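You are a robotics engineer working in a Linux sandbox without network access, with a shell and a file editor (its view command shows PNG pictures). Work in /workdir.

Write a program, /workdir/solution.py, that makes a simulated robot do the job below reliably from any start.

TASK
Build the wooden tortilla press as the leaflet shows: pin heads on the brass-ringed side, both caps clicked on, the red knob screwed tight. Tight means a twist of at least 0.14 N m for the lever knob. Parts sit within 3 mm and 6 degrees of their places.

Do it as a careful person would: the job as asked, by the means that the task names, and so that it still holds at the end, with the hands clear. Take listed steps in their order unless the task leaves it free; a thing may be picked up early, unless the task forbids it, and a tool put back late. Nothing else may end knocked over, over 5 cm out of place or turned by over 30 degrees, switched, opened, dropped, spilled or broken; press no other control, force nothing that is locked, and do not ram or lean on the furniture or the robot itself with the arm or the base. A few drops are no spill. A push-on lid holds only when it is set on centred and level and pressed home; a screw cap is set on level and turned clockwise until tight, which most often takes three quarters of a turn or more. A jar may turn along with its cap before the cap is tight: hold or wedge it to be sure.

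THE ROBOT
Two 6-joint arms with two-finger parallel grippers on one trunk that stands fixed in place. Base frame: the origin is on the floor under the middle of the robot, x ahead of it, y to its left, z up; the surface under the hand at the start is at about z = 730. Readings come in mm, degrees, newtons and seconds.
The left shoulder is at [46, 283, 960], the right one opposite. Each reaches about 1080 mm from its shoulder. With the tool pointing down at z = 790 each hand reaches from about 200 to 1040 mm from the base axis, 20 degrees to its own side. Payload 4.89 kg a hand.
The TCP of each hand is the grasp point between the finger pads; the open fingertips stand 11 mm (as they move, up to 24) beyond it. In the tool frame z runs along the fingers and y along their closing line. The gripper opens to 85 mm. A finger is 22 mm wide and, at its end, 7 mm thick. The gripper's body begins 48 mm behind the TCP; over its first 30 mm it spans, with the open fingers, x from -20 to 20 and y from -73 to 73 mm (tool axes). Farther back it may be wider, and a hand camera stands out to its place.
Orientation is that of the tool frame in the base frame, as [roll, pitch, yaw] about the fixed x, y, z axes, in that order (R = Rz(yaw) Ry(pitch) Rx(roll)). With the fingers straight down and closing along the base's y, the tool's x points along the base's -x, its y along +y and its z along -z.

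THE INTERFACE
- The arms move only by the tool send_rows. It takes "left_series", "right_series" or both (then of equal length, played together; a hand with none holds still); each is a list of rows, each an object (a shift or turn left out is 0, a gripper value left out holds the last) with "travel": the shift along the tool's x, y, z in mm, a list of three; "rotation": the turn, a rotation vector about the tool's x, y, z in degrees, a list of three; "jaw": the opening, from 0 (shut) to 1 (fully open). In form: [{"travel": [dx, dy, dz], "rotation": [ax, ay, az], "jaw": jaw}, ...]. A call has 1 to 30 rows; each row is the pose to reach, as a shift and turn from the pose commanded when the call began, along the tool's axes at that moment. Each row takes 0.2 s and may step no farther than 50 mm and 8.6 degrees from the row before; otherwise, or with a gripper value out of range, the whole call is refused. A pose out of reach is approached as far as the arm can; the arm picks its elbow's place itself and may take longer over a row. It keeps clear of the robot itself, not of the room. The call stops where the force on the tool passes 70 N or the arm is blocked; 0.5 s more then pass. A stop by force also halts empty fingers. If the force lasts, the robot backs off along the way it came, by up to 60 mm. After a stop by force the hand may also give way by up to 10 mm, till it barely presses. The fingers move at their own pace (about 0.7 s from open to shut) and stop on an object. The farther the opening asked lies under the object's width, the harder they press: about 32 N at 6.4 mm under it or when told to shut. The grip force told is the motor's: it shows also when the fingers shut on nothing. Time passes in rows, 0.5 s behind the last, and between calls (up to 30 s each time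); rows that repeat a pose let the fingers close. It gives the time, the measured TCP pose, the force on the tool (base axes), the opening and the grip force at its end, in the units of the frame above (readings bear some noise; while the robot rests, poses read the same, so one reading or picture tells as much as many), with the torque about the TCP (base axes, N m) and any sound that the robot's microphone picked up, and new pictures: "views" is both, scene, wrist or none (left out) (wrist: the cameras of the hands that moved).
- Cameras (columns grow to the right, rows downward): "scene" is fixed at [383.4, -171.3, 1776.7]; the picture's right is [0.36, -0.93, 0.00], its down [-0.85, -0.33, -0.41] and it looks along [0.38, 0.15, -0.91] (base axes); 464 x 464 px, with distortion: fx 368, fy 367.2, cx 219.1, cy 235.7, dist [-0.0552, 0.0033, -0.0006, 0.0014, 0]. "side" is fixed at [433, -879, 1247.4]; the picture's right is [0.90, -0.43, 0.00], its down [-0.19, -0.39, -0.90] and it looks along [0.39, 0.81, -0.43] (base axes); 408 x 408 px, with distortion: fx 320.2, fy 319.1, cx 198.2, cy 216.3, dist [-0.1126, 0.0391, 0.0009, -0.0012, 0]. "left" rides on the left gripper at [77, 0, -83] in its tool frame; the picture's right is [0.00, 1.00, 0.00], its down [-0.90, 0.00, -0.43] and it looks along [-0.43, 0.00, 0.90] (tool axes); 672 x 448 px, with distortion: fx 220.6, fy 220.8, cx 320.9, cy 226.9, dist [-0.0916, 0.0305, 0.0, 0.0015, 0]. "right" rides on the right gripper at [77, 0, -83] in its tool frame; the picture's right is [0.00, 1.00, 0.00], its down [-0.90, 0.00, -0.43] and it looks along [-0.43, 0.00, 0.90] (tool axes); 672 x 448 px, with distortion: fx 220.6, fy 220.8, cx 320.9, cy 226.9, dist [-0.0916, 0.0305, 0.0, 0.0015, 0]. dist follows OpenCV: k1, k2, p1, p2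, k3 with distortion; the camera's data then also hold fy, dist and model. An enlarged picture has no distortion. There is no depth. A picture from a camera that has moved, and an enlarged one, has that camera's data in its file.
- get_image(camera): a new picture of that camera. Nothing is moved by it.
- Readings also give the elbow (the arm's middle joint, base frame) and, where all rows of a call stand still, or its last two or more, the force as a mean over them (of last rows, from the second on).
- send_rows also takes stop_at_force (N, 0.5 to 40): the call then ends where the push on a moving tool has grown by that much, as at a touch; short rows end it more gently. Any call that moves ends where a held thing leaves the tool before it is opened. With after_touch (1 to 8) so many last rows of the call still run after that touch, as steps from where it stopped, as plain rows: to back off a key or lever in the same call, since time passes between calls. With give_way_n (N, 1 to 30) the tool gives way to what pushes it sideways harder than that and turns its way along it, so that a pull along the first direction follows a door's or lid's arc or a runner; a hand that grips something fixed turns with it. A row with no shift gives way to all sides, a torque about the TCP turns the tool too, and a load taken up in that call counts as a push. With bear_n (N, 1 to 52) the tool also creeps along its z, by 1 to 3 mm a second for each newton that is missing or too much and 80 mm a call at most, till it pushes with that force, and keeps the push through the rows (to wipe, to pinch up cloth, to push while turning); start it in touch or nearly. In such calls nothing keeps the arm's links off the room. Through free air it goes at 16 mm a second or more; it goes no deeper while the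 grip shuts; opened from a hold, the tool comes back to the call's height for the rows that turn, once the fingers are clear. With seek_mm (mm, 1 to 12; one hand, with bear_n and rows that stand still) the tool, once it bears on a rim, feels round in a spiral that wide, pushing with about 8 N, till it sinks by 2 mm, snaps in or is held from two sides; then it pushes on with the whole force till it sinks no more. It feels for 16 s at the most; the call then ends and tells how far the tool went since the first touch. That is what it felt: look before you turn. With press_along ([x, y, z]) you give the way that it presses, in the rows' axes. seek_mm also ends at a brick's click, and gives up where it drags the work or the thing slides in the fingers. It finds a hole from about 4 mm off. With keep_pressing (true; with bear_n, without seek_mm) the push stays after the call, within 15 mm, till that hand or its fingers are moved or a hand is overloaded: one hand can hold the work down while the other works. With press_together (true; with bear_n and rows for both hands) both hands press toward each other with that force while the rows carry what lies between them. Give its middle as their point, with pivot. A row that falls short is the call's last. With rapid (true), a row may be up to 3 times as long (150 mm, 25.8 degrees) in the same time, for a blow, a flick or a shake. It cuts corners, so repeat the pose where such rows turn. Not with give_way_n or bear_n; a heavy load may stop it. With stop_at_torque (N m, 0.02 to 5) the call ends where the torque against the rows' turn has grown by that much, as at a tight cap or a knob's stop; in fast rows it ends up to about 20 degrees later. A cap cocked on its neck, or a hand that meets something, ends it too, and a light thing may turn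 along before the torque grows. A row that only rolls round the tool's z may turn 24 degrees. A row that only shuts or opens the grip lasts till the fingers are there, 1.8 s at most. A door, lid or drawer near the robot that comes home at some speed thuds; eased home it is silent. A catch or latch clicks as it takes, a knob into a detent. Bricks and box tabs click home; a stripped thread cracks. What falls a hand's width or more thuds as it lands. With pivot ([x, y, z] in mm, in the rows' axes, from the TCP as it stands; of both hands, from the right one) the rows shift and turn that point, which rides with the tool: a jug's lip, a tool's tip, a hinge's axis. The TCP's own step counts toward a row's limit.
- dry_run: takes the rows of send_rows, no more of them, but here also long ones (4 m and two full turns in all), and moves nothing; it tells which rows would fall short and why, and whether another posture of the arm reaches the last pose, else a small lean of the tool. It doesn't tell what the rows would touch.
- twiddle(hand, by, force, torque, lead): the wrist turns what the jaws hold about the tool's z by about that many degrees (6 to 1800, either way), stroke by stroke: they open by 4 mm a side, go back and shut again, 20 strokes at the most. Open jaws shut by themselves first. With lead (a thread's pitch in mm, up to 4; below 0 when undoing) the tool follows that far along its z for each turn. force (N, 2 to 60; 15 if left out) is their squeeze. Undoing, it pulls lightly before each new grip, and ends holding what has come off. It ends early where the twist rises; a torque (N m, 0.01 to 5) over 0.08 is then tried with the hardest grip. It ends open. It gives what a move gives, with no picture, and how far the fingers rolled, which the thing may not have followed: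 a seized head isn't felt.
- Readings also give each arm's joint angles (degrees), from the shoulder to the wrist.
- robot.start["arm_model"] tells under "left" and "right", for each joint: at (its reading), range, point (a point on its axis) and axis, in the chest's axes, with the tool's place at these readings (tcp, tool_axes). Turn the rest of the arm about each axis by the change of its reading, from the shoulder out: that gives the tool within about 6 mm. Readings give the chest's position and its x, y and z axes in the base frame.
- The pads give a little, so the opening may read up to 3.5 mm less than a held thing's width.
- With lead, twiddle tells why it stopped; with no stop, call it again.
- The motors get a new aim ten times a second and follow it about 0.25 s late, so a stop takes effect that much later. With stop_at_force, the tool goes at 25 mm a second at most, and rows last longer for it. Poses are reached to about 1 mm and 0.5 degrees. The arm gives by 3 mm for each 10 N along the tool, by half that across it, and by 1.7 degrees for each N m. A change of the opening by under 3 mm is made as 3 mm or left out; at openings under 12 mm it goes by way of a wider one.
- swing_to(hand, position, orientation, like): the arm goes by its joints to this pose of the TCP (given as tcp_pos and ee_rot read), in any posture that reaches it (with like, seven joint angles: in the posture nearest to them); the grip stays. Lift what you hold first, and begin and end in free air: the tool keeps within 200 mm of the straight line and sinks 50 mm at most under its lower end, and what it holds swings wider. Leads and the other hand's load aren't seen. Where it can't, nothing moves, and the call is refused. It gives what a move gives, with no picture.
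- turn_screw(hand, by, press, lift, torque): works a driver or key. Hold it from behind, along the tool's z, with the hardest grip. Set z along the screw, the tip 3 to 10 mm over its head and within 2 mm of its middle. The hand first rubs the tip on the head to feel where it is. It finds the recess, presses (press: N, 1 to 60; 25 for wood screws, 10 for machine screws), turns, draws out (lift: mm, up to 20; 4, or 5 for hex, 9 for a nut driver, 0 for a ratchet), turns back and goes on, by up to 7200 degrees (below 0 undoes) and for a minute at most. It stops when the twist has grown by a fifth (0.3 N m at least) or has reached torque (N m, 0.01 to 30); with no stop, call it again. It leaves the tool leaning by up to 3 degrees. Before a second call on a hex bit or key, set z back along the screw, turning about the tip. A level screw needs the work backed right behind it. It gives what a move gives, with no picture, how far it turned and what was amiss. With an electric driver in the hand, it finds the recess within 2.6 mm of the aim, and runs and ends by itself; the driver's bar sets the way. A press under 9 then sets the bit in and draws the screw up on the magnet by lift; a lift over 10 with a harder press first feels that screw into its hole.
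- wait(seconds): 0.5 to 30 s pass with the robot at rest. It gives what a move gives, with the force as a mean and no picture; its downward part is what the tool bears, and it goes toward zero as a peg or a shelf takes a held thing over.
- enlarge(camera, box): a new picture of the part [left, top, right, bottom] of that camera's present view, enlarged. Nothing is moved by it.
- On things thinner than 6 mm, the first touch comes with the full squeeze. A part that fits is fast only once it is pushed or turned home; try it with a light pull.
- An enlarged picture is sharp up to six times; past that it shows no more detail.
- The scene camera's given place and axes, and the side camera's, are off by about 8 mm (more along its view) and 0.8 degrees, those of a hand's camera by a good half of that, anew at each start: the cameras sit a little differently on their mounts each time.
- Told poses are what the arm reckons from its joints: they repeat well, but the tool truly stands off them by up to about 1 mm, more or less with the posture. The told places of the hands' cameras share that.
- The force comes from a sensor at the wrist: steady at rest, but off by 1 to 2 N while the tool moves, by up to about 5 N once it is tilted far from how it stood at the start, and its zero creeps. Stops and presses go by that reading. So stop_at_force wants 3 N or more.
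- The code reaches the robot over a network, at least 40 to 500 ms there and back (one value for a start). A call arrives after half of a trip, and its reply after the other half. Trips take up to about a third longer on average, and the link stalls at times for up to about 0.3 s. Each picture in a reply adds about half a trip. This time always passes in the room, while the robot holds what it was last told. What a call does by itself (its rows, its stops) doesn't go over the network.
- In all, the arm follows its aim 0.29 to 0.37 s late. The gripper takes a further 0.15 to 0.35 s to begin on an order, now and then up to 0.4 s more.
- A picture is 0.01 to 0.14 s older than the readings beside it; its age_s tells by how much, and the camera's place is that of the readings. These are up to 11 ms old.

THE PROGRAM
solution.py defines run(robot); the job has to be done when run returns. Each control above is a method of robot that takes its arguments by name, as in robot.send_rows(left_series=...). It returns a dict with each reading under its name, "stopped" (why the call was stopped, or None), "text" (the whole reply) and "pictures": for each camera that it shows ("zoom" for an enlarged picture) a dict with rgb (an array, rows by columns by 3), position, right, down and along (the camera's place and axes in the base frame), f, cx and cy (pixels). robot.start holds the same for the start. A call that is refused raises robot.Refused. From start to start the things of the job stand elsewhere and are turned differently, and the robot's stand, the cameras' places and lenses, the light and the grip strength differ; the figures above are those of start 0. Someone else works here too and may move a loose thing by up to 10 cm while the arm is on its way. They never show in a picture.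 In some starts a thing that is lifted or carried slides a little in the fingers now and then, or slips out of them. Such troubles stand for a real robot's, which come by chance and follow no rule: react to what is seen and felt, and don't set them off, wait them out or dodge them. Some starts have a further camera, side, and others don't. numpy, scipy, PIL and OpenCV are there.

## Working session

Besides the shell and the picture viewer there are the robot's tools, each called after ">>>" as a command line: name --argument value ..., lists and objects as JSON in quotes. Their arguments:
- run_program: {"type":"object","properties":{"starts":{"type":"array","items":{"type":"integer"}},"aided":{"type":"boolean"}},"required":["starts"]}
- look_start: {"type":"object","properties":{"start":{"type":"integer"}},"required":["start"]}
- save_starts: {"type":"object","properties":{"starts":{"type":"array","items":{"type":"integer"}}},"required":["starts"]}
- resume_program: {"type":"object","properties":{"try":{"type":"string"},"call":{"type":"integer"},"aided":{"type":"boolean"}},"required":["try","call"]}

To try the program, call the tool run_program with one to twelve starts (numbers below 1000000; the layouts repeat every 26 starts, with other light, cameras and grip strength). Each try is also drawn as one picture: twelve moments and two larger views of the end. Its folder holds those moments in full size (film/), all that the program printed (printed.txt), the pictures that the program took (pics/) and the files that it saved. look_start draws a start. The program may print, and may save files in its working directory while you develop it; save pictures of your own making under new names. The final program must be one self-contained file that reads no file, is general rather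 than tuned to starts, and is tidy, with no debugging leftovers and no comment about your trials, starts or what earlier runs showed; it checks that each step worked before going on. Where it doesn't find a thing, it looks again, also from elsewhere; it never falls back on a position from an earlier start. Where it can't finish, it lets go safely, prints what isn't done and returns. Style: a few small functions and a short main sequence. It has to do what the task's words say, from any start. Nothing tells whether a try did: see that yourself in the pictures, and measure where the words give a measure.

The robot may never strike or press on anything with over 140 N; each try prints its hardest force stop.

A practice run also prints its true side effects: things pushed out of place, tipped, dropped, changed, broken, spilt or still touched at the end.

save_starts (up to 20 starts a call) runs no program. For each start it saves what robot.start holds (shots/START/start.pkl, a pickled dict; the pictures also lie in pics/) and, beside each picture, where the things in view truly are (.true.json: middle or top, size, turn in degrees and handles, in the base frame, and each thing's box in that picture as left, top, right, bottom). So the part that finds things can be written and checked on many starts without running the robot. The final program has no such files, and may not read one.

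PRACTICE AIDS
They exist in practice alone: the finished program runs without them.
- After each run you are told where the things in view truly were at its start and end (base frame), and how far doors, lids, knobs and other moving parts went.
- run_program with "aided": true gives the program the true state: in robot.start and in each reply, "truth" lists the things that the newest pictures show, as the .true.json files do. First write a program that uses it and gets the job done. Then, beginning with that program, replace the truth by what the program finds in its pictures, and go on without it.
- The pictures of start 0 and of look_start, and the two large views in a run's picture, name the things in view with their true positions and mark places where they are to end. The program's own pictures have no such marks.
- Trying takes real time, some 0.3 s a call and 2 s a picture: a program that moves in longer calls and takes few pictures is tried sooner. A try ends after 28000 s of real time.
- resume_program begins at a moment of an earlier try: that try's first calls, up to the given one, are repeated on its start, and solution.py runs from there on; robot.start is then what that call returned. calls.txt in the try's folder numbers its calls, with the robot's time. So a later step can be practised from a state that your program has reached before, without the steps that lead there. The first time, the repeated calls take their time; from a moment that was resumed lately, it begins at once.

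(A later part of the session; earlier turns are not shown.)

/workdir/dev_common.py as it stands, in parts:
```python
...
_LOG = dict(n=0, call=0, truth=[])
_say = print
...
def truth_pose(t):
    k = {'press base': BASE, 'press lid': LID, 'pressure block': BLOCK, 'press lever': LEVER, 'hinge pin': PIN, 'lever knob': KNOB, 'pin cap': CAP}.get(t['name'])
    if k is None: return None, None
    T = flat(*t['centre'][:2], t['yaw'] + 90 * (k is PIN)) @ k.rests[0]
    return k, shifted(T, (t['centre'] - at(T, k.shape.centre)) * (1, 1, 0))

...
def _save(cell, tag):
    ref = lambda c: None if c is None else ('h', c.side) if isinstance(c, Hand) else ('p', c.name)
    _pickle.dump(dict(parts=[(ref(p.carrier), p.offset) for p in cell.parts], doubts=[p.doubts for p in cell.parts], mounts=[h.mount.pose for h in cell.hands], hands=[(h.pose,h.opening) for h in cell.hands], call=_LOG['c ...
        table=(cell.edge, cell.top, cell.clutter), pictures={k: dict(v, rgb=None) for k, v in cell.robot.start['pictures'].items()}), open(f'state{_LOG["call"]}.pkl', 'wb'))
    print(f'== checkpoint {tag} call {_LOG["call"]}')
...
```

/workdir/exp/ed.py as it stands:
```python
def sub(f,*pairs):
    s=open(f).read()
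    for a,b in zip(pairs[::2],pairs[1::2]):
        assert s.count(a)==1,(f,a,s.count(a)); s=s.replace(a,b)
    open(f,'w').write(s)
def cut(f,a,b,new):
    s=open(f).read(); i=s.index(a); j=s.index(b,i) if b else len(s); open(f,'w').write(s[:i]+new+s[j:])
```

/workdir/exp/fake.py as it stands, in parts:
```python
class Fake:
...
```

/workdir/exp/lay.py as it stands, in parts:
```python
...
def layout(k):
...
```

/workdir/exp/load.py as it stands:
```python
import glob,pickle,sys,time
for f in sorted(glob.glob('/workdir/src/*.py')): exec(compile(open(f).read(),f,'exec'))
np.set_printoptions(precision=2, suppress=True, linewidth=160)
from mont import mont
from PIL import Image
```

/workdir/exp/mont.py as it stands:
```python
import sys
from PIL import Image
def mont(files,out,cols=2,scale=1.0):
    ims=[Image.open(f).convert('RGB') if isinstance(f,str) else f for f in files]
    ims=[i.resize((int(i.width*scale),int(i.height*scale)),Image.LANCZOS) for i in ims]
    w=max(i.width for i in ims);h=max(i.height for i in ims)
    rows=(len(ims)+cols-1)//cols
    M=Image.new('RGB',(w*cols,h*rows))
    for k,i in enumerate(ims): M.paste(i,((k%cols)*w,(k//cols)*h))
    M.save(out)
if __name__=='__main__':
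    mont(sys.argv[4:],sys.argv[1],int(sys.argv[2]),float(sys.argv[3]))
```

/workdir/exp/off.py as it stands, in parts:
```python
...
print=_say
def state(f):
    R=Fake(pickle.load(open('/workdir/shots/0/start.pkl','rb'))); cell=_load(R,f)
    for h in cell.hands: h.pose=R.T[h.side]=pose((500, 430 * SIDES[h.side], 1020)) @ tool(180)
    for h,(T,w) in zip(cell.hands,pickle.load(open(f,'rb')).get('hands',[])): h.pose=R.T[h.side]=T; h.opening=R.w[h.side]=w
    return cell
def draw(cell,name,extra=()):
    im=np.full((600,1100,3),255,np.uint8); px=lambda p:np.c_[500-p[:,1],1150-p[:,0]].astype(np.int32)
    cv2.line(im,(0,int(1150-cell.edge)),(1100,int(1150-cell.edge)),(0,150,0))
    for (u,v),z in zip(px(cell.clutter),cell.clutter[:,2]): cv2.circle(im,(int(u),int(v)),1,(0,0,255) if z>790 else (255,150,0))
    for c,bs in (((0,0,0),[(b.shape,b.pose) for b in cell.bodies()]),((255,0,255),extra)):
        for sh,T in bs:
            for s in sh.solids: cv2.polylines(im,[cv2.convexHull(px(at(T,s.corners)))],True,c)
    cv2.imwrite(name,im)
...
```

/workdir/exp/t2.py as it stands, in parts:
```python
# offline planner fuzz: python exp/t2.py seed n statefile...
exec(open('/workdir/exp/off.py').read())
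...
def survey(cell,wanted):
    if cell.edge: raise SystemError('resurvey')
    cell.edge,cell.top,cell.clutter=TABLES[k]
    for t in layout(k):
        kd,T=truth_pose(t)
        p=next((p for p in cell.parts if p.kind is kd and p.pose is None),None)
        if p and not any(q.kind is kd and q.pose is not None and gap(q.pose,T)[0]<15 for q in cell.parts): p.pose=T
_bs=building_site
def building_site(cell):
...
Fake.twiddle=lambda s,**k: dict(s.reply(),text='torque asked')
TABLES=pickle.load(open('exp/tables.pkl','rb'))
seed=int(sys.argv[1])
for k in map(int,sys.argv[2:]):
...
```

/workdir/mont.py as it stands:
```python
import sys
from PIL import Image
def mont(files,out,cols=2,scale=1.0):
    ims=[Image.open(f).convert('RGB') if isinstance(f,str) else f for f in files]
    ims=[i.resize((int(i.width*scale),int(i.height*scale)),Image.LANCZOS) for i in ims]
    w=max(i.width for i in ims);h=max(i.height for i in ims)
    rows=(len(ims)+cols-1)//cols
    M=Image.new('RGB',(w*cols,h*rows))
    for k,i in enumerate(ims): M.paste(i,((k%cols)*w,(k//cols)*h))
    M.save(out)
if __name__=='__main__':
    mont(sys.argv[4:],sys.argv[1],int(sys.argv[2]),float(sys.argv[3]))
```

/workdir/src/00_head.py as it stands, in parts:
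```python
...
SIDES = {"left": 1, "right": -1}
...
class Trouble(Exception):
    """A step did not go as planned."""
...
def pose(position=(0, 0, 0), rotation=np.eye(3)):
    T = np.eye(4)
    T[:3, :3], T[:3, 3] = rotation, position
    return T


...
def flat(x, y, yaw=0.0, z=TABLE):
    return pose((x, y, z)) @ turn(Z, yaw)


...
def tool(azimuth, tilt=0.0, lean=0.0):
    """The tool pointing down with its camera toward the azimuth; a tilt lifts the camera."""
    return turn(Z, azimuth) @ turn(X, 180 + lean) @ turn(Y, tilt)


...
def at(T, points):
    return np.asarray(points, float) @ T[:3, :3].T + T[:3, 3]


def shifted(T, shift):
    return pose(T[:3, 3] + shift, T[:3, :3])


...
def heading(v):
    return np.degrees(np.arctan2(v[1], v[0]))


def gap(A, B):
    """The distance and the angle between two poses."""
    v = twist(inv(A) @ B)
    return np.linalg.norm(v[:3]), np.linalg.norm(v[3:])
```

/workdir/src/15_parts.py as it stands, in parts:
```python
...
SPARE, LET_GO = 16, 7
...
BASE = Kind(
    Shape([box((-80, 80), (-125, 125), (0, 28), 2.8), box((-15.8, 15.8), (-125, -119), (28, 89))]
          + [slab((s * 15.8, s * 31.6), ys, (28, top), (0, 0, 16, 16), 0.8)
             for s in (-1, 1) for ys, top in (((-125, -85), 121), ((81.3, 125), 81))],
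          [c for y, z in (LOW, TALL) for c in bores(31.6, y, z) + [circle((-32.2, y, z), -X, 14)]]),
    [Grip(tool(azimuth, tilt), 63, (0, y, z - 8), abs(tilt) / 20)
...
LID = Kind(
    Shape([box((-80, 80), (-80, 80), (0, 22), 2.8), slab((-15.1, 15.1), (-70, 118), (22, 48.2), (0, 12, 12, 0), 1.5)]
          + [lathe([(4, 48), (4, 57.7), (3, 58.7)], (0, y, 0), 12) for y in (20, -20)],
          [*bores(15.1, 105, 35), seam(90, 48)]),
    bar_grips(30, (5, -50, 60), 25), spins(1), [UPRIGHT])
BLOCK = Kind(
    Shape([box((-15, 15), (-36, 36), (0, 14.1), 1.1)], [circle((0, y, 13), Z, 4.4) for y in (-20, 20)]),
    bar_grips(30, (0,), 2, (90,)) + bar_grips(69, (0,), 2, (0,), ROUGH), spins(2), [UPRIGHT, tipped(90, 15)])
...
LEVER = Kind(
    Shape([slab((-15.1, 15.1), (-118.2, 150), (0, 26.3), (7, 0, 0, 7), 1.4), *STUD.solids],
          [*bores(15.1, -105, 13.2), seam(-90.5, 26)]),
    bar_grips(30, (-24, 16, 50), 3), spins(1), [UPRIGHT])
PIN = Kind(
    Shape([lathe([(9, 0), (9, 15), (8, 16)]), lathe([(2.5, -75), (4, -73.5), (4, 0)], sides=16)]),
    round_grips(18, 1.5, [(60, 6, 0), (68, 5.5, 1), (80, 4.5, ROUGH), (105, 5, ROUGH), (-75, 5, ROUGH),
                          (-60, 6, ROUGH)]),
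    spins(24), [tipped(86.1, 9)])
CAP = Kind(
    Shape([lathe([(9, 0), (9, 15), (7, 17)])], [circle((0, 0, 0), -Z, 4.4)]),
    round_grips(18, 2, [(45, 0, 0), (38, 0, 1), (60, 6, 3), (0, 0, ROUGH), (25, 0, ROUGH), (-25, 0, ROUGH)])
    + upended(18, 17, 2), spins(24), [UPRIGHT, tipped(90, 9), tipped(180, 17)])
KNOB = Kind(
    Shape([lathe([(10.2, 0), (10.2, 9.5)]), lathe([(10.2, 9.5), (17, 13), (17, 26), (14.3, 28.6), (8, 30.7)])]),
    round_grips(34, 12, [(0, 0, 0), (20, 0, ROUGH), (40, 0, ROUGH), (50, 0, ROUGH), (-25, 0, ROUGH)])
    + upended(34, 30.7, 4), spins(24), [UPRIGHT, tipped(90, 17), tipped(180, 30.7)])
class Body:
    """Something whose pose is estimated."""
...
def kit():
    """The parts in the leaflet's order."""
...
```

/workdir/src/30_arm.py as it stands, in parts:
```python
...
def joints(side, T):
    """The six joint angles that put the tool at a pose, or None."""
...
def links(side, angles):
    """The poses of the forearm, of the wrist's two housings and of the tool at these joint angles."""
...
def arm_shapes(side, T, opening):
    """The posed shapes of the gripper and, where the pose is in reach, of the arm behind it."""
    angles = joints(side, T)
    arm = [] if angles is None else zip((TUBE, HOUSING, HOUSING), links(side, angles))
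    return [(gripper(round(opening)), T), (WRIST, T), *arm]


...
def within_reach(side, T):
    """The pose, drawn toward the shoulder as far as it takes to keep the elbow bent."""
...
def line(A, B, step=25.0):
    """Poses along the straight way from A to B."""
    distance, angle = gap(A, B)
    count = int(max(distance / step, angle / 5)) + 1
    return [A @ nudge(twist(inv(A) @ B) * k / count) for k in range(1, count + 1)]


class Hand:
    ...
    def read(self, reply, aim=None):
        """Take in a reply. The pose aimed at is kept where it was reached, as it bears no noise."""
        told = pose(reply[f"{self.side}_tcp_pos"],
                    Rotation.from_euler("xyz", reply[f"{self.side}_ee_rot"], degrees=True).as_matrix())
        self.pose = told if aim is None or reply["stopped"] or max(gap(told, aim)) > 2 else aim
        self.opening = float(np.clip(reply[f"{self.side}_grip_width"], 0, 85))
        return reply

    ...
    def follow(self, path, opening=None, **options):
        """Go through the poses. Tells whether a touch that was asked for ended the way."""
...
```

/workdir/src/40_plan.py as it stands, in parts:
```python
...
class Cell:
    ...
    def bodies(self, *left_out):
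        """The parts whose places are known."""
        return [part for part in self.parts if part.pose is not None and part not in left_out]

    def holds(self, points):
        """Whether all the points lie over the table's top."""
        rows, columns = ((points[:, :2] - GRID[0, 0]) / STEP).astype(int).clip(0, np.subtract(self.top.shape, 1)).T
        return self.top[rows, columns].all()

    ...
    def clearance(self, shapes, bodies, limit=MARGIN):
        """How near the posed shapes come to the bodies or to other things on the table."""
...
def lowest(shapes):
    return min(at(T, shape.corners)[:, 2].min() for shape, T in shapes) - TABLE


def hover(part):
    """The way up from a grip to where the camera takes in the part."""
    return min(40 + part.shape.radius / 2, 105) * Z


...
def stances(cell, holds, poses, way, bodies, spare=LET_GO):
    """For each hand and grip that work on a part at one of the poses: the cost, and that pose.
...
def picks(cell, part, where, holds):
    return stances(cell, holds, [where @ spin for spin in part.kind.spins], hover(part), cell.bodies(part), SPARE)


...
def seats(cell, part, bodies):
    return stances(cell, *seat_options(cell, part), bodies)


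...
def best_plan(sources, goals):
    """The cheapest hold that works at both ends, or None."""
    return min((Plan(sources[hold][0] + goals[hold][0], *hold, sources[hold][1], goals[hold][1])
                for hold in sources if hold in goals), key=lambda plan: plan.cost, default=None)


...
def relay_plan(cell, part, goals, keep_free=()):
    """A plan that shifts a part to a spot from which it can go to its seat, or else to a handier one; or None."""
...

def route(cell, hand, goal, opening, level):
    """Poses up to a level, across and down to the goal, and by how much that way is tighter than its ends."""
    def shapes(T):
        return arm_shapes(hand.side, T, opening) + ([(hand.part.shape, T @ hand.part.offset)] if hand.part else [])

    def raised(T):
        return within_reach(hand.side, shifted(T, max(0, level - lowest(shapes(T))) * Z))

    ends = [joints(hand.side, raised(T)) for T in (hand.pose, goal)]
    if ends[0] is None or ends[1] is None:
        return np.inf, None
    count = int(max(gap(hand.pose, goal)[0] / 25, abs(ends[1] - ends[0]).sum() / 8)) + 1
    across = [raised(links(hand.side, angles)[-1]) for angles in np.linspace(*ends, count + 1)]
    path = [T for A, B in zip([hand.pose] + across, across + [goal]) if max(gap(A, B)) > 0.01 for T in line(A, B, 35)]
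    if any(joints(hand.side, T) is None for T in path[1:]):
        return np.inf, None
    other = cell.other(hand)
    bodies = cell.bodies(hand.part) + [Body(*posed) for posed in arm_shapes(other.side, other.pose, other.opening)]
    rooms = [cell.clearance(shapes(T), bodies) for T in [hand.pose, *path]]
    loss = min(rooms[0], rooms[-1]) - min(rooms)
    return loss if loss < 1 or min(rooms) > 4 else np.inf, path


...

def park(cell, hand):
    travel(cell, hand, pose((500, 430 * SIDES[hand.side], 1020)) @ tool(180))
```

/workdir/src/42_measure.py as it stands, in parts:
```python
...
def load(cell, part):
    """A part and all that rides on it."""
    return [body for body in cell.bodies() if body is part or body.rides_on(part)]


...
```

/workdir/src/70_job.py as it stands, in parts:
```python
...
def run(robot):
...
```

```bash
cd /workdir; sed -n 1,60p runs/027_start0/log.txt | cut -c1-220 | grep -n "" | sed -n 1,30p; sed -n 30,38p runs/027_start0/calls.txt | cut -c1-200
cat > exp/n1.py <<'E'
exec(open('/workdir/exp/off.py').read())
cell=state('runs/027_start12/state269.pkl'); hand=cell.hands[0]
print(hand.pose, joints('left',hand.pose), cell.hands[1].pose)
cap=cell.parts[7]; goals=seats(cell,cap,cell.bodies(cap)); plan=best_plan(picks(cell,cap,cap.pose,goals),goals)
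goal=shifted(plan.source@plan.grip.pose,hover(cap)); print(goal, joints('left',goal))
_cl=cell.clearance
for level in (160,130,100,70,40,200,260):
    loss,path=route(cell,hand,goal,34,level)
    if path is None: print(level,'none'); continue
    other=cell.other(hand); arms=[Body(*p) for p in arm_shapes(other.side,other.pose,other.opening)]
    print(level,loss,np.array([cell.clearance(arm_shapes('left',T,34),cell.bodies()) for T in path]).round(0),np.array([cell.clearance(arm_shapes('left',T,34),arms) for T in path]).round(0))
E
python exp/n1.py
```

```text
1:>> #14 take_stock 
2:   found: base [-1.5  0.7 -1.6] t0; lid [-0.   2.4 -0.8] t0; lid pin [3.  0.2 0. ] t94; lid cap [-0.7  0.6 -0.5] t0; block [-2.3  1.3 -0.1] t0; lever [-2.2  0.8 -0.7] t0; lever pin [0.5 1.4 0. ] t94; lever cap [-2.   0.6
3:>> #28 slide_base 
4:>> #28 take  [left cost 0.0 grip 0.0 to [712.53 -12.69 731.1 ]] base
5:   fit o001 f408 base sup 0.81 [-0.59 -0.76 -2.14  0.01  0.01 -0.33]
6:   fit o001 f408 base sup 0.64 [ 0.67  0.72 -2.65 -0.01 -0.01 -0.41]
7:   measured base true-believed [-0.8  0.1  1.6] t0 /0
8: #33 send_rows {'stop_at_force': 8} l p[726.  -34.1 840.9] F[ 0.6 -0.7 -0.2] T[0.08 0.06 0.01] w78.9 
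9:Setback: the fingers missed the base
10:>> #34 let_go 
11:>> #37 take_stock 
12:== checkpoint survey call 37
13:   found: base [1.7 2.5 0.3] t0; lid [ 0.   2.5 -0.6] t0; lid pin [ 3.1 -0.1  0. ] t94; lid cap [-2.1  0.5 -0.5] t0; block [-2.4  1.1 -0.1] t0; lever [-2.2  0.6 -0.7] t0; lever pin [3.1 1.2 0. ] t94; lever cap [-0.5  0.8
14:>> #51 slide_base 
15:>> #51 take  [left cost 0.0 grip 0.0 to [723.3  -34.47 729.17]] base
16:   fit o002 f410 base sup 0.87 [-1.14  1.04  0.48  0.   -0.01 -0.1 ]
17:   fit o002 f410 base sup 0.67 [ 1.12 -1.09  0.64  0.    0.   -0.07]
18:   measured base true-believed [ 0.6  1.4 -1. ] t0 /0
19: #56 send_rows {'stop_at_force': 8} l p[639.2   4.9 843.7] F[ 0.4 -0.5  0.1] T[ 0.06  0.04 -0.01] w79.1 
20: #58 send_rows {'stop_at_force': 20} l p[631.   15.3 843.8] F[ 1.8 -0.7  2.3] T[ 0.46 -0.33  0.65] w63.2 
21:>> #60 inspect
22:   fit o003 f359 base sup 0.88 [ 0.01  1.51  0.38 -0.01 -0.01  0.78]
23:   fit o003 f359 base sup 0.64 [-0.16 -1.67  0.73  0.   -0.    0.74]
24:   measured base true-believed [-0.6  1.2 -0.9] t0 /0
25:   fit o003 f359 base sup 0.88 [-0.    0.    0.38 -0.01 -0.01  0.  ]
26:== checkpoint lay_on lid call 63
27:>> #63 take  [left cost 1.2 grip 0.0 to [724.62 -35.2  758.38]] lid
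28:   fit o004 f369 lid sup 0.96 [ 1.06 -2.59  0.55 -0.01 -0.01  0.03]
29:   measured lid true-believed [-0.9 -0.1 -0.9] t0 /0
30: #68 send_rows {'stop_at_force': 8} l p[909.6 202.5 779.8] F[ 0.2 -0.8  0.5] T[0.12 0.01 0.  ] w46.5 
30 65.4 s wait
31 65.5 s enlarge
32 66.6 s send_rows
33 71.7 s send_rows
34 74.2 s send_rows
35 75.9 s send_rows
36 82.3 s send_rows
37 83.6 s send_rows
38 87.8 s send_rows
[[  -1.    0.    0.  500.]
 [   0.    1.    0.  430.]
 [  -0.    0.   -1. 1020.]
 [   0.    0.    0.    1.]] [ 19.03  -7.31 115.07  90.     0.   -19.03] [[  -1.   -0.    0.  500.]
 [  -0.    1.   -0. -430.]
 [  -0.   -0.   -1. 1020.]
 [   0.    0.    0.    1.]]
[[   0.68    0.26    0.68  650.94]
 [   0.18   -0.97    0.18 -281.21]
 [   0.71   -0.     -0.71  801.64]
 [   0.      0.      0.      1.  ]] [ -51.29   70.43   44.77   68.1    40.35 -121.84]
160 inf [12. 12. 12. 12. 12. 12. 12. 12. 12. 12. 12. 12. 12. 12. 12. 12. 12. 12. 12. 12. 12. 12. 12. 12. 12. 12. 12. 12. 12. 12. 12. 12. 12. 12. 12. 12. 12. 12. 12. 12. 12. 12. 12. 12. 12. 12. 12. 12. 12.
 12. 12. 12.] [ 12.  12.  12.  12.  12.  12.  12.  12.  12.  12.  12.  12.  12.  12.  12.  12.  12.  12.  12.  12.  12.  12.  12.  12.  12.  12.  12.  12.  12.  12.  12.  12.  12.  12.  12.  12.  12.  12.  12.
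  12.  12.  12.  12.  12.  12.   7.  -8. -15. -14.  -9.   1.  12.]
130 inf [12. 12. 12. 12. 12. 12. 12. 12. 12. 12. 12. 12. 12. 12. 12. 12. 12. 12. 12. 12. 12. 12. 12. 12. 12. 12. 12. 12. 12. 12. 12. 12. 12. 12. 12. 12. 12. 12. 12. 12. 12. 12. 12. 12. 12. 12. 12. 12. 12.
 12. 12.] [ 12.  12.  12.  12.  12.  12.  12.  12.  12.  12.  12.  12.  12.  12.  12.  12.  12.  12.  12.  12.  12.  12.  12.  12.  12.  12.  12.  12.  12.  12.  12.  12.  12.  12.  12.  12.  12.  12.  12.
  12.  12.  12.  12.  12.  12.   4. -11. -13.  -9.   1.  12.]
100 inf [12. 12. 12. 12. 12. 12. 12. 12. 12. 12. 12. 12. 12. 12. 12. 12. 12. 12. 12. 12. 12. 12. 12. 12. 12. 12. 12. 12. 12. 12. 12. 12. 12. 12. 12. 12. 12. 12. 12. 12. 12. 12. 12. 12. 12. 12. 12. 12. 12.
 12.] [12. 12. 12. 12. 12. 12. 12. 12. 12. 12. 12. 12. 12. 12. 12. 12. 12. 12. 12. 12. 12. 12. 12. 12. 12. 12. 12. 12. 12. 12. 12. 12. 12. 12. 12. 12. 12. 12. 12. 12. 12. 12. 12. 12. 12.  5. -3. -8.  2.
 12.]
70 inf [12. 12. 12. 12. 12. 12. 12. 12. 12. 12. 12. 12. 12. 12. 12. 12. 12. 12. 12. 12. 12. 12. 12. 12. 12. 12. 12. 12. 12. 12. 12. 12. 12. 12. 12. 12. 12. 12. 12. 10.  4.  2. 12. 12. 12. 12. 12. 12. 12.] [12. 12. 12. 12. 12. 12. 12. 12. 12. 12. 12. 12. 12. 12. 12. 12. 12. 12. 12. 12. 12. 12. 12. 12. 12. 12. 12. 12. 12. 12. 12. 12. 12. 12. 12. 12. 12. 12. 12. 12. 12. 12. 12. 12. 12.  9.  1.  4. 12.]
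40 inf [ 12.  12.  12.  12.  12.  12.  12.  12.  12.  12.  12.  12.  12.  12.  12.  12.  12.  12.  12.  12.  12.  12.  12.  12.  12.  12.  12.  12.  12.  12.  12.  12.  12.  12.  12.  12.  12.  12.   5.
  -6. -13.  -2.   9.  12.  12.  12.  12.  12.] [12. 12. 12. 12. 12. 12. 12. 12. 12. 12. 12. 12. 12. 12. 12. 12. 12. 12. 12. 12. 12. 12. 12. 12. 12. 12. 12. 12. 12. 12. 12. 12. 12. 12. 12. 12. 12. 12. 12. 12. 12. 12. 12. 12. 12. 12. 12. 12.]
200 inf [12. 12. 12. 12. 12. 12. 12. 12. 12. 12. 12. 12. 12. 12. 12. 12. 12. 12. 12. 12. 12. 12. 12. 12. 12. 12. 12. 12. 12. 12. 12. 12. 12. 12. 12. 12. 12. 12. 12. 12. 12. 12. 12. 12. 12. 12. 12. 12. 12.
 12. 12. 12. 12.] [ 12.  12.  12.  12.  12.  12.  12.  12.  12.  12.  12.  12.  12.  12.  12.  12.  12.  12.  12.  12.  12.  12.  12.  12.  12.  12.  12.  12.  12.  12.  12.  12.  12.  12.  12.  12.  12.  12.  12.
  12.  12.  12.  12.  12.  12.  12.   2. -12. -15. -17. -10.  -0.  12.]
260 inf [12. 12. 12. 12. 12. 12. 12. 12. 12. 12. 12. 12. 12. 12. 12. 12. 12. 12. 12. 12. 12. 12. 12. 12. 12. 12. 12. 12. 12. 12. 12. 12. 12. 12. 12. 12. 12. 12. 12. 12. 12. 12. 12. 12. 12. 12. 12. 12. 12.
 12. 12. 12. 12. 12. 12.] [ 12.  12.  12.  12.  12.  12.  12.  12.  12.  12.  12.  12.  12.  12.  12.  12.  12.  12.  12.  12.  12.  12.  12.  12.  12.  12.  12.  12.  12.  12.  12.  12.  12.  12.  12.  12.  12.  12.  12.
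  12.  12.  12.  12.  12.  12.  12.  12.  12.   5. -12. -15. -17. -10.  -0.  12.]
```

```bash
cd /workdir; ls runs/027_start0/ | head -20; ls runs/027_start0/pics | head -40 | tr '\n' ' '; python - <<'E'
exec(open('/workdir/exp/off.py').read())
for n in (37,63):
    c=state(f'runs/027_start0/state{n}.pkl'); print(n,c.base.pose[:3,3],heading(c.base.pose[:3,0]))
E
python mont.py v/a.png 2 0.7 runs/027_start0/o001.png runs/027_start0/o002.png
```

```text
calls.txt
film
film.png
log.txt
o001.png
o002.png
o003.png
o004.png
o005.png
o006.png
o007.png
o008.png
o009.png
o010.png
o011.png
o012.png
o013.png
o014.png
o015.png
o016.png
000_left.json 000_left.png 000_right.json 000_right.png 000_scene.json 000_scene.png 000_side.json 000_side.png 005_zoom.json 005_zoom.png 008_zoom.json 008_zoom.png 013_zoom.json 013_zoom.png 017_zoom.json 017_zoom.png 021_zoom.json 021_zoom.png 024_zoom.json 024_zoom.png 029_zoom.json 029_zoom.png 033_zoom.json 033_zoom.png 038_zoom.json 038_zoom.png 050_zoom.json 050_zoom.png 054_zoom.json 054_zoom.png 059_zoom.json 059_zoom.png 063_zoom.json 063_zoom.png 068_zoom.json 068_zoom.png 079_zoom.json 079_zoom.png 083_zoom.json 083_zoom.png 37 [831.81 -42.05 727.86] -94.14378661761411
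63 [724.62 -35.2  730.38] -117.97328059898997
```

```bash
cd /workdir; python mont.py v/a.png 3 0.6 runs/027_start0/pics/0{33,38,50,54,59}_zoom.png runs/027_start0/o002.png
```

```text
(no output)
```

View /workdir/v/a.png

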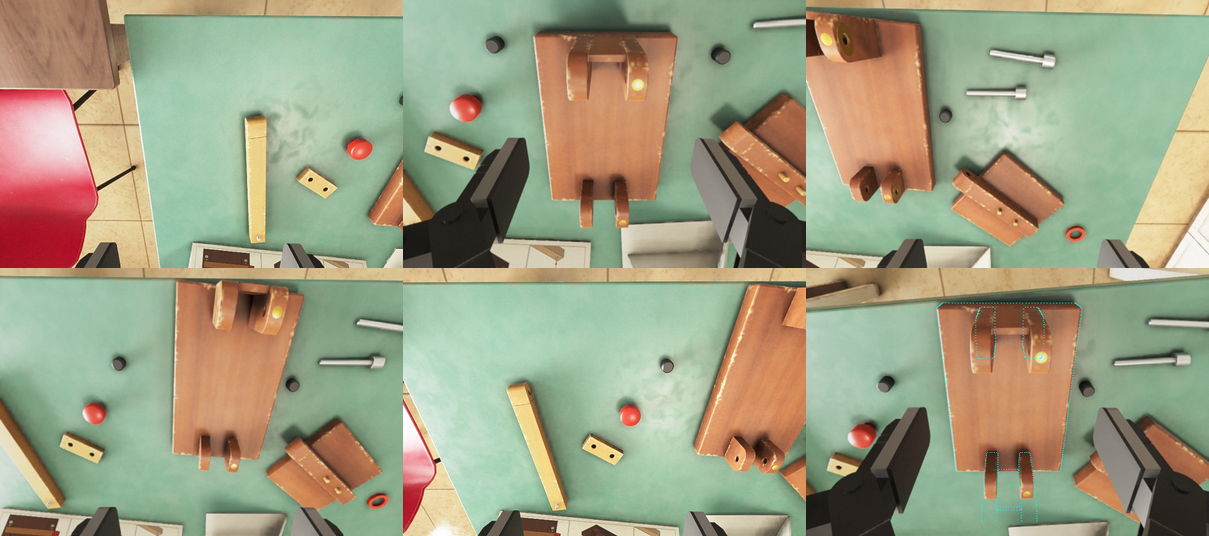

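```bash
cd /workdir; ls shots; python mont.py v/a.png 4 0.7 shots/{0,2,4,6,7,9,11,12}/pics/*scene.png || ls shots/0/pics; cat exp/lay.py
```

```text
0
1
10
11
12
2
26
27
28
29
3
30
31
32
33
34
35
36
37
38
4
5
52
53
54
55
56
57
58
6
7
8
9
import json,glob,numpy as np
def layout(k):
    out={}
    for f in glob.glob(f'/workdir/shots/*/pics/*.true.json'):
        s=int(f.split('/')[3])
        if s%26!=k: continue
        j=json.load(open(f)); j=j if isinstance(j,list) else j.get('things',j)
        for t in j:
            if 'centre' in t: out[(t['name'],round(t['centre'][0]/8),round(t['centre'][1]/8))]=t
    return list(out.values())
if __name__=='__main__':
    for k in range(13):
        L=layout(k); print(k,'; '.join(f"{t['name'].split()[-1]} {t['centre'][0]:.0f},{t['centre'][1]:.0f},{t['yaw']:.0f} r{np.hypot(t['centre'][0]-60,abs(t['centre'][1])-420):.0f}" for t in sorted(L,key=lambda t:t['name']) if t['name'] in('press base','press lid','pressure block','press lever','hinge pin','lever knob','pin cap')))
```

View /workdir/v/a.png

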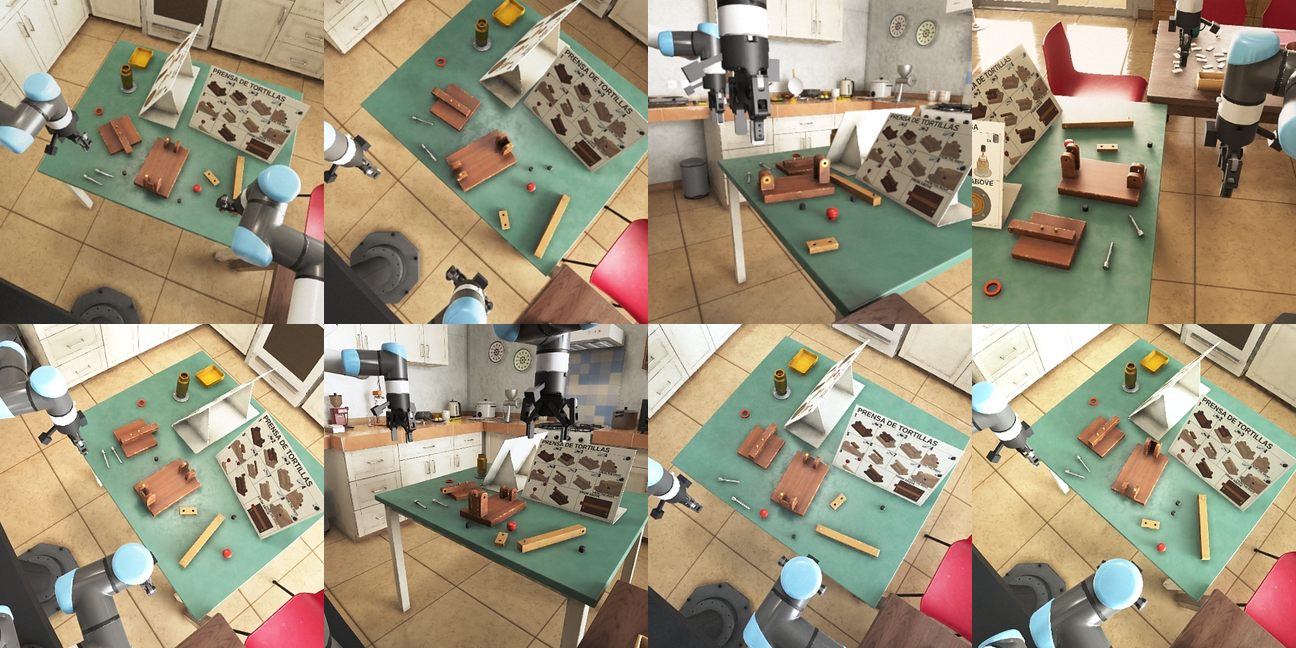

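```bash
cd /workdir; python exp/lay.py
```

```text
0 pin 662,221,7 r634; pin 709,185,14 r690; knob 789,-217,-44 r757; cap 743,105,86 r752; cap 713,-165,142 r701; base 831,-42,-94 r859; lever 873,-376,-82 r814; lid 900,192,139 r870; block 863,-262,148 r818
1 pin 707,124,12 r711; pin 803,198,16 r775; knob 705,-390,111 r646; cap 780,-326,-159 r726; cap 872,-360,-158 r814; base 904,-103,-95 r902; lever 972,-360,-178 r914; lid 916,192,-180 r886; block 822,-273,91 r776
2 pin 710,98,8 r725; pin 794,220,37 r761; knob 885,-309,32 r832; cap 945,-262,25 r899; cap 1001,-316,-98 r947; base 833,-83,72 r843; lever 823,-471,-77 r765; lid 931,176,7 r905; block 715,-316,143 r663
3 pin 646,164,22 r639; pin 699,138,8 r698; knob 881,-304,5 r829; cap 724,-9,-33 r781; cap 697,-403,137 r637; base 766,-176,-86 r747; lever 870,-473,102 r812; lid 882,83,-96 r888; block 993,-160,118 r969
4 pin 713,132,-7 r714; pin 829,247,23 r788; knob 826,-293,34 r776; cap 780,-199,-164 r753; cap 956,-228,30 r916; base 826,-52,79 r850; lever 1004,-157,179 r980; lid 971,153,-92 r949; block 721,-402,-102 r661
5 pin 660,52,13 r704; pin 682,160,-17 r674; knob 912,-298,153 r861; cap 892,-247,85 r850; cap 1018,-250,-97 r973; base 863,-110,-96 r861; lever 815,-518,-104 r761; lid 873,201,-177 r842; block 654,-103,-14 r673
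6 pin 721,0,42 r783; pin 778,117,11 r779; knob 991,-336,-35 r935; cap 711,-388,-128 r652; cap 875,-46,-76 r897; base 841,-168,85 r821; lever 916,-488,102 r859; lid 965,88,-96 r964; block 857,-348,99 r800
7 pin 685,136,-1 r686; pin 738,124,10 r740; knob 860,-505,-76 r805; cap 877,5,-120 r916; cap 986,-408,173 r926; base 835,-135,-91 r826; lever 815,-405,-76 r755; lid 876,149,-98 r860; block 844,-275,-124 r797
8 pin 666,164,-16 r658; pin 736,210,13 r708; knob 907,-241,-90 r866; cap 961,-245,-15 r918; cap 648,-260,-120 r609; base 814,-79,-85 r828; lever 765,-436,145 r705; lid 879,158,25 r860; block 820,-231,65 r783
9 pin 681,146,8 r679; pin 749,94,16 r762; knob 764,-279,-38 r718; cap 677,-148,-163 r674; cap 795,-526,-149 r743; base 850,-132,-88 r841; lever 794,-428,68 r734; lid 906,129,73 r895; block 679,-299,-65 r631
10 pin 684,43,21 r729; pin 737,174,42 r720; knob 801,-553,175 r753; cap 736,-14,27 r789; cap 793,-322,-42 r740; base 796,-166,-98 r779; lever 793,-447,-89 r733; lid 889,171,1 r866; block 880,-311,88 r827
11 pin 647,99,15 r669; pin 696,207,41 r671; knob 666,-9,64 r732; cap 660,-167,-164 r651; cap 973,-405,118 r913; base 863,-56,-83 r882; lever 769,-354,11 r712; lid 923,189,-87 r893; block 887,-236,-102 r847
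12 pin 663,85,37 r690; pin 726,95,3 r741; knob 673,-400,-129 r613; cap 866,-333,-80 r811; cap 819,-346,86 r763; base 862,-127,105 r854; lever 857,-472,-50 r799; lid 899,135,-89 r886; block 719,-306,-147 r669
```

```bash
cd /workdir; python - <<'E'
exec(open('exp/ed.py').read())
sub('src/40_plan.py','pose((500, 430 * SIDES[hand.side], 1020)) @ tool(180))','pose((440, 520 * SIDES[hand.side], 1030)) @ tool(180))')
import pickle
T=pickle.load(open('exp/tables.pkl','rb')); print(sorted(T))
import glob
f=sorted(glob.glob('runs/027_start12/state*.pkl'),key=lambda f:int(f.split('state')[-1][:-4]))[0]
T[12]=pickle.load(open(f,'rb'))['table']; pickle.dump(T,open('exp/tables.pkl','wb'))
s=open('exp/t2.py').read()
s=s[:s.index("seed=int(sys.argv[1])")]
s=s.replace('''    for t in layout(k):
        kd,T=truth_pose(t)
        p=next((p for p in cell.parts if p.kind is kd and p.pose is None),None)
        if p and not any(q.kind is kd and q.pose is not None and gap(q.pose,T)[0]<15 for q in cell.parts): p.pose=T
''','''    U=rng.uniform
    for p in sorted(cell.parts,key=lambda p:[BASE,LID,LEVER,PIN,BLOCK,KNOB,CAP].index(p.kind)):
        for _ in range(3000):
            x,y,a={BASE:(U(760,905),U(-180,-40),rng.choice([-90,90])+U(-20,20)),LID:(U(870,975),U(80,205),U(0,360)),LEVER:(U(760,1005),U(-520,-150),U(0,360)),PIN:(U(645,830),U(0,250),U(-20,45)+90)}.get(p.kind,(U(645,1020),U(-555,110),U(0,360)))
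            T=flat(x,y,a)@p.kind.rests[0]; T=shifted(T,((x,y,0)-at(T,p.shape.centre))*(1,1,0))
            if cell.holds(at(T,p.shape.corners)-(10,0,0)) and cell.clearance([(p.shape,T)],cell.bodies(p),18)>=18 and np.hypot(x,y)<1080: p.pose=T; break
        else: raise SystemError('no layout')
    if DUMP: _save(cell,'start')
''')
s+='''
DUMP=len(sys.argv)>3
_travel=travel
def travel(cell,hand,goal,opening=None):
    try: _travel(cell,hand,goal,opening)
    except Trouble as e:
        log.append(f'noway{hand.pose[:3,3].round()}{goal[:3,3].round()}'); raise
_lg=let_go
def let_go(cell):
    global CELL; CELL=cell
    if any(p.loose for p in cell.parts): draw(cell,f'v/fuzz{seed}.png'); _LOG['call']=900000+seed; _save(cell,'x'); import os; os.replace(f'state{900000+seed}.pkl',f'v/fuzz{seed}.pkl')
    _lg(cell)
for seed in range(int(sys.argv[1]),int(sys.argv[2])):
    rng=np.random.default_rng(seed); k=int(rng.integers(13)); victim=[rng.choice([p.name for p in kit()[1:]]+['lid','lever'])]
    R=Fake(pickle.load(open(f'shots/0/start.pkl','rb'))); log=[]; t0=time.time()
    try: run(R)
    except SystemError as e: log.append('FAIL '+str(e))
    except (Trouble,AssertionError) as e: log.append('FAIL '+str(e)[:200])
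    _say(seed,k,*log,f'sim {R.t:.0f} cpu {time.time()-t0:.0f}',flush=True)
'''
open('exp/t12.py','w').write(s)
E
export OMP_NUM_THREADS=1 OPENBLAS_NUM_THREADS=1
(timeout 560 python exp/t12.py 0 40 > v/g1.txt 2>&1 & timeout 560 python exp/t12.py 100 140 > v/g2.txt 2>&1; wait); cat v/g1.txt v/g2.txt | wc -l; cat v/g1.txt v/g2.txt | grep -v "^[0-9]* [0-9]* site[^!]*$" | cut -c1-400; awk '{print $NF}' v/g1.txt v/g2.txt | sort -n | tr '\n' ' '
```

```text
[0, 1, 2, 3, 4, 5, 6, 7, 8, 9, 10, 11]
36
5 8 site[ 817. -108.]12 base:r0 lid:l6 moved[949. 192.] lid:l6 noway[948. 191. 780.][900. 202. 815.] !no clear way for the left hand !== checkpoint x call 900005 !== checkpoint x call 900005 FAIL resurvey sim 103 cpu 12
6 5 site[ 790. -128.]12 base:r0 lid:l13 noway[947. 221. 783.][889. 188. 818.] !no clear way for the left hand !== checkpoint x call 900006 !== checkpoint x call 900006 FAIL resurvey sim 97 cpu 4
16 7 site[ 822. -167.]0 lid:l5 lid:l2 pin:l3 pin:r3 cap:l7 block:r8 block:r2 lever:r2 pin:r5 moved[647. 105.] pin:r4 knob:l1 knob:l1 knob:l1 knob:l1 knob:l1 knob:l1 !the lever cap could not be fetched !== checkpoint x call 900016 !== checkpoint x call 900016 FAIL resurvey sim 583 cpu 79
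105 3 site[ 804. -136.]12 base:r0 lid:l2 pin:l3 pin:r3 cap:l10 noway[ 440.  520. 1030.][1009.   -0.  802.] !no clear way for the left hand !== checkpoint x call 900105 !== checkpoint x call 900105 FAIL resurvey sim 203 cpu 8
112 2 site[822. -98.]24 base:r0 lid:l2 pin:l3 moved[703. 142.] cap:r2 cap:r2 cap:r1 cap:r2 cap:r1 !the lid pin could not be fetched !== checkpoint x call 900112 !== checkpoint x call 900112 FAIL resurvey sim 241 cpu 147
4 8 8 9 10 10 11 12 12 13 14 16 18 19 19 20 20 20 24 25 26 33 35 35 36 37 39 42 45 45 48 48 54 56 79 147 
```

```bash
cd /workdir; python mont.py v/a.png 2 0.6 v/fuzz{5,6,16,105,112}.png
```

```text
(no output)
```

View /workdir/v/a.png

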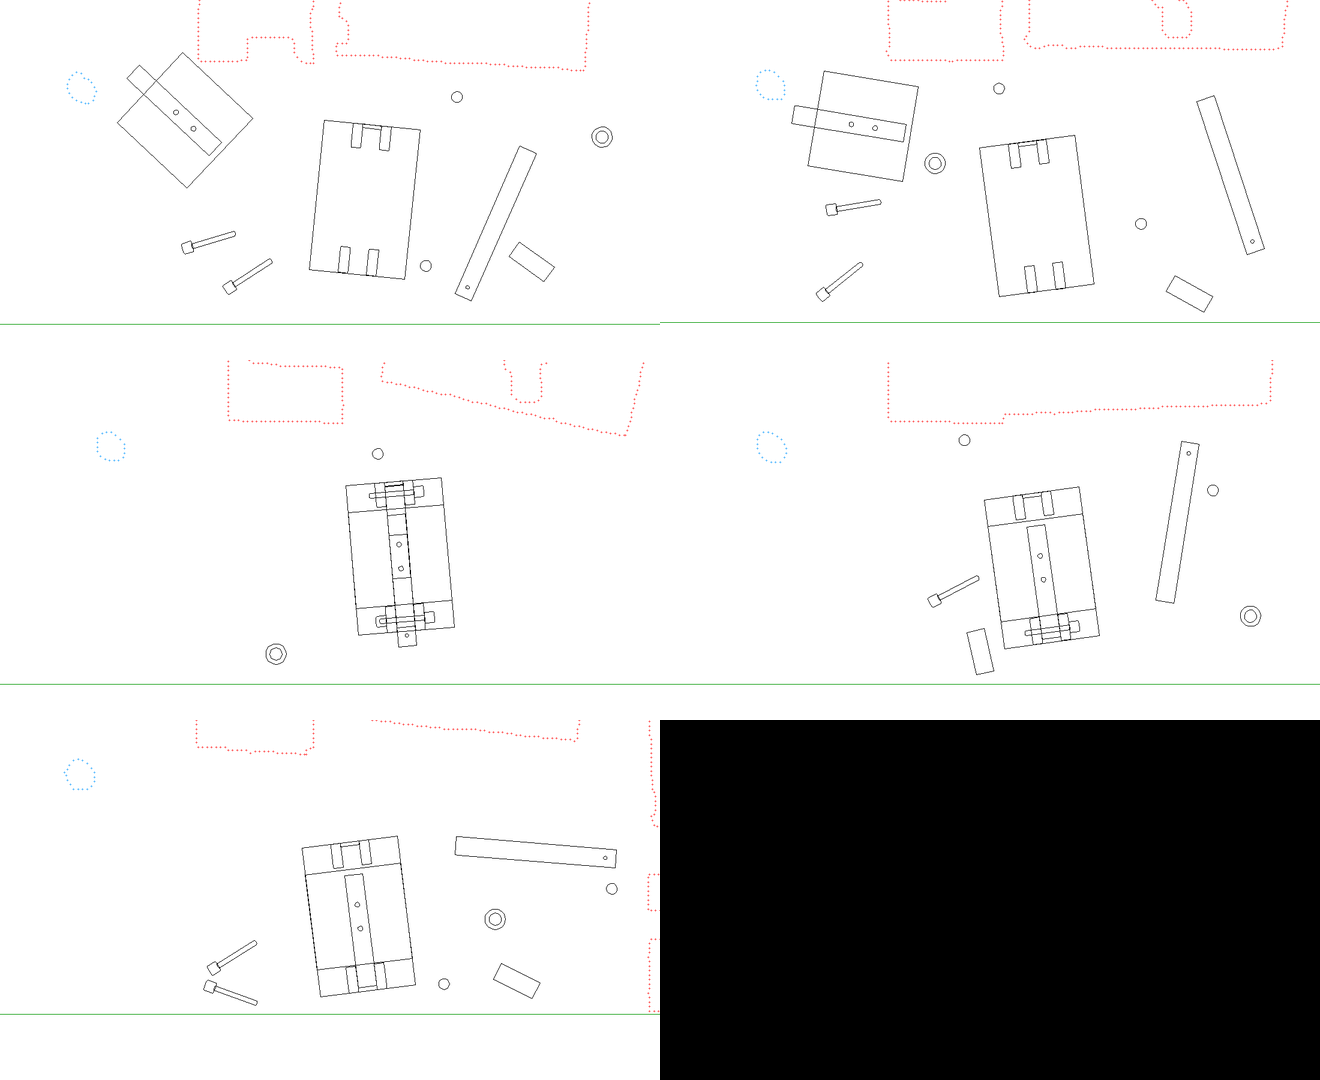

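```bash
cd /workdir; python - <<'E'
exec(open('exp/ed.py').read())
cut('src/40_plan.py','def route(','def park(','''def route(cell, hand, goal, opening, level, back):
    """Poses up to a level, across, so far back toward the robot, and down to the goal;
    and by how much that way is tighter than its ends."""
    def shapes(T):
        return arm_shapes(hand.side, T, opening) + ([(hand.part.shape, T @ hand.part.offset)] if hand.part else [])

    def raised(T):
        return within_reach(hand.side, shifted(T, max(0, level - lowest(shapes(T))) * Z))

    ends = [joints(hand.side, raised(shifted(T, -back * X))) for T in (hand.pose, goal)]
    if ends[0] is None or ends[1] is None:
        return np.inf, None
    count = int(max(gap(hand.pose, goal)[0] / 25, abs(ends[1] - ends[0]).sum() / 8)) + 1
    across = [links(hand.side, angles)[-1] for angles in np.linspace(*ends, count + 1)]
    stations = [hand.pose, *map(raised, [hand.pose, *across, goal]), goal]
    path = [T for A, B in zip(stations, stations[1:]) if max(gap(A, B)) > 0.01 for T in line(A, B, 35)]
    if any(joints(hand.side, T) is None for T in path[1:]):
        return np.inf, None
    other = cell.other(hand)
    bodies = cell.bodies(hand.part) + [Body(*posed) for posed in arm_shapes(other.side, other.pose, other.opening)]
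    rooms = [cell.clearance(shapes(T), bodies) for T in [hand.pose, *path]]
    loss = min(rooms[0], rooms[-1]) - min(rooms)
    return loss if loss < 1 or min(rooms) > 4 else np.inf, path


def travel(cell, hand, goal, opening=None):
    """Take the hand to a pose by a clear way: a load low over the table, an empty hand above everything."""
    levels = (25, 50, 80, 110, 145, 180, 230) if hand.part else (160, 130, 100, 70, 40, 200, 260)
    best, width = (np.inf, None), hand.opening if opening is None else opening
    for back, level in product((0, 40, 90), levels):
        if best[0] >= 1:
            best = min(best, route(cell, hand, goal, width, level, back), key=first)
    if best[0] == np.inf:
        raise Trouble(f"no clear way for the {hand.side} hand")
    hand.follow(best[1], opening)


''')
E
export OMP_NUM_THREADS=1 OPENBLAS_NUM_THREADS=1
(python exp/t12.py 5 7; python exp/t12.py 105 106) &
cat > exp/n2.py <<'E'
exec(open('/workdir/exp/off.py').read())
cell=state('v/fuzz112.pkl')
for p in cell.parts[2],cell.parts[6]:
    S=picks(cell,p,p.pose,product(cell.hands,p.kind.grips)); print(p.name,p.pose[:3,3],[(h.side,PIN.grips.index(g),round(c[0],1)) for (h,g),c in S.items()])
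    goals=seats(cell,p,cell.bodies(p)); print([(h.side,PIN.grips.index(g),round(c[0],1)) for (h,g),c in goals.items()])
    t=time.time(); print(relay_plan(cell,p,goals),time.time()-t)
    S=stances(cell,product(cell.hands,p.kind.grips),[p.pose@s for s in p.kind.spins],hover(p),[],SPARE); print('free',[(h.side,PIN.grips.index(g),round(c[0],1)) for (h,g),c in S.items()])
E
python exp/n2.py; wait
```

```text
lid pin [702.9  142.31 739.  ] []
[('right', 0, np.float64(2.8)), ('right', 1, np.float64(3.3))]
None 0.0840291976928711
free [('left', 0, np.float64(0.0)), ('left', 1, np.float64(0.5)), ('left', 2, np.float64(2.5)), ('left', 3, np.float64(2.5)), ('left', 4, np.float64(2.5)), ('left', 5, np.float64(2.5)), ('right', 2, np.float64(5.2)), ('right', 3, np.float64(3.0))]
lever pin [740.08 136.78 739.  ] []
[('right', 0, np.float64(3.6)), ('right', 1, np.float64(4.2))]
None 0.1287243366241455
free [('left', 0, np.float64(0.0)), ('left', 1, np.float64(0.5)), ('left', 2, np.float64(2.5)), ('left', 3, np.float64(2.5)), ('left', 4, np.float64(2.6)), ('left', 5, np.float64(2.6)), ('right', 0, np.float64(3.6)), ('right', 1, np.float64(2.9)), ('right', 2, np.float64(3.9)), ('right', 3, np.float64(3.1)), ('right', 4, np.float64(4.3)), ('right', 5, np.float64(6.1))]
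5 8 site[ 817. -108.]12 base:r0 lid:l6 moved[949. 192.] lid:l6 lid:l3 pin:l3 pin:r3 cap:r7 cap:l3 block:r2 lever:r2 pin:r3 cap:l9 knob:r0 knob:r0 sim 566 cpu 42
6 5 site[ 790. -128.]12 base:r0 lid:l13 lid:l1 pin:l3 pin:r3 cap:r10 cap:l3 block:r2 lever:r2 pin:r8 moved[669. 276.] pin:l4 pin:r4 cap:l8 knob:l4 knob:r0 sim 606 cpu 25
105 3 site[ 804. -136.]12 base:r0 lid:l2 pin:l3 pin:r3 cap:l10 block:r4 lever:r2 lever:r2 pin:r4 cap:r6 moved[ 873. -387.] cap:r5 cap:l3 knob:r0 knob:r0 sim 547 cpu 50
```

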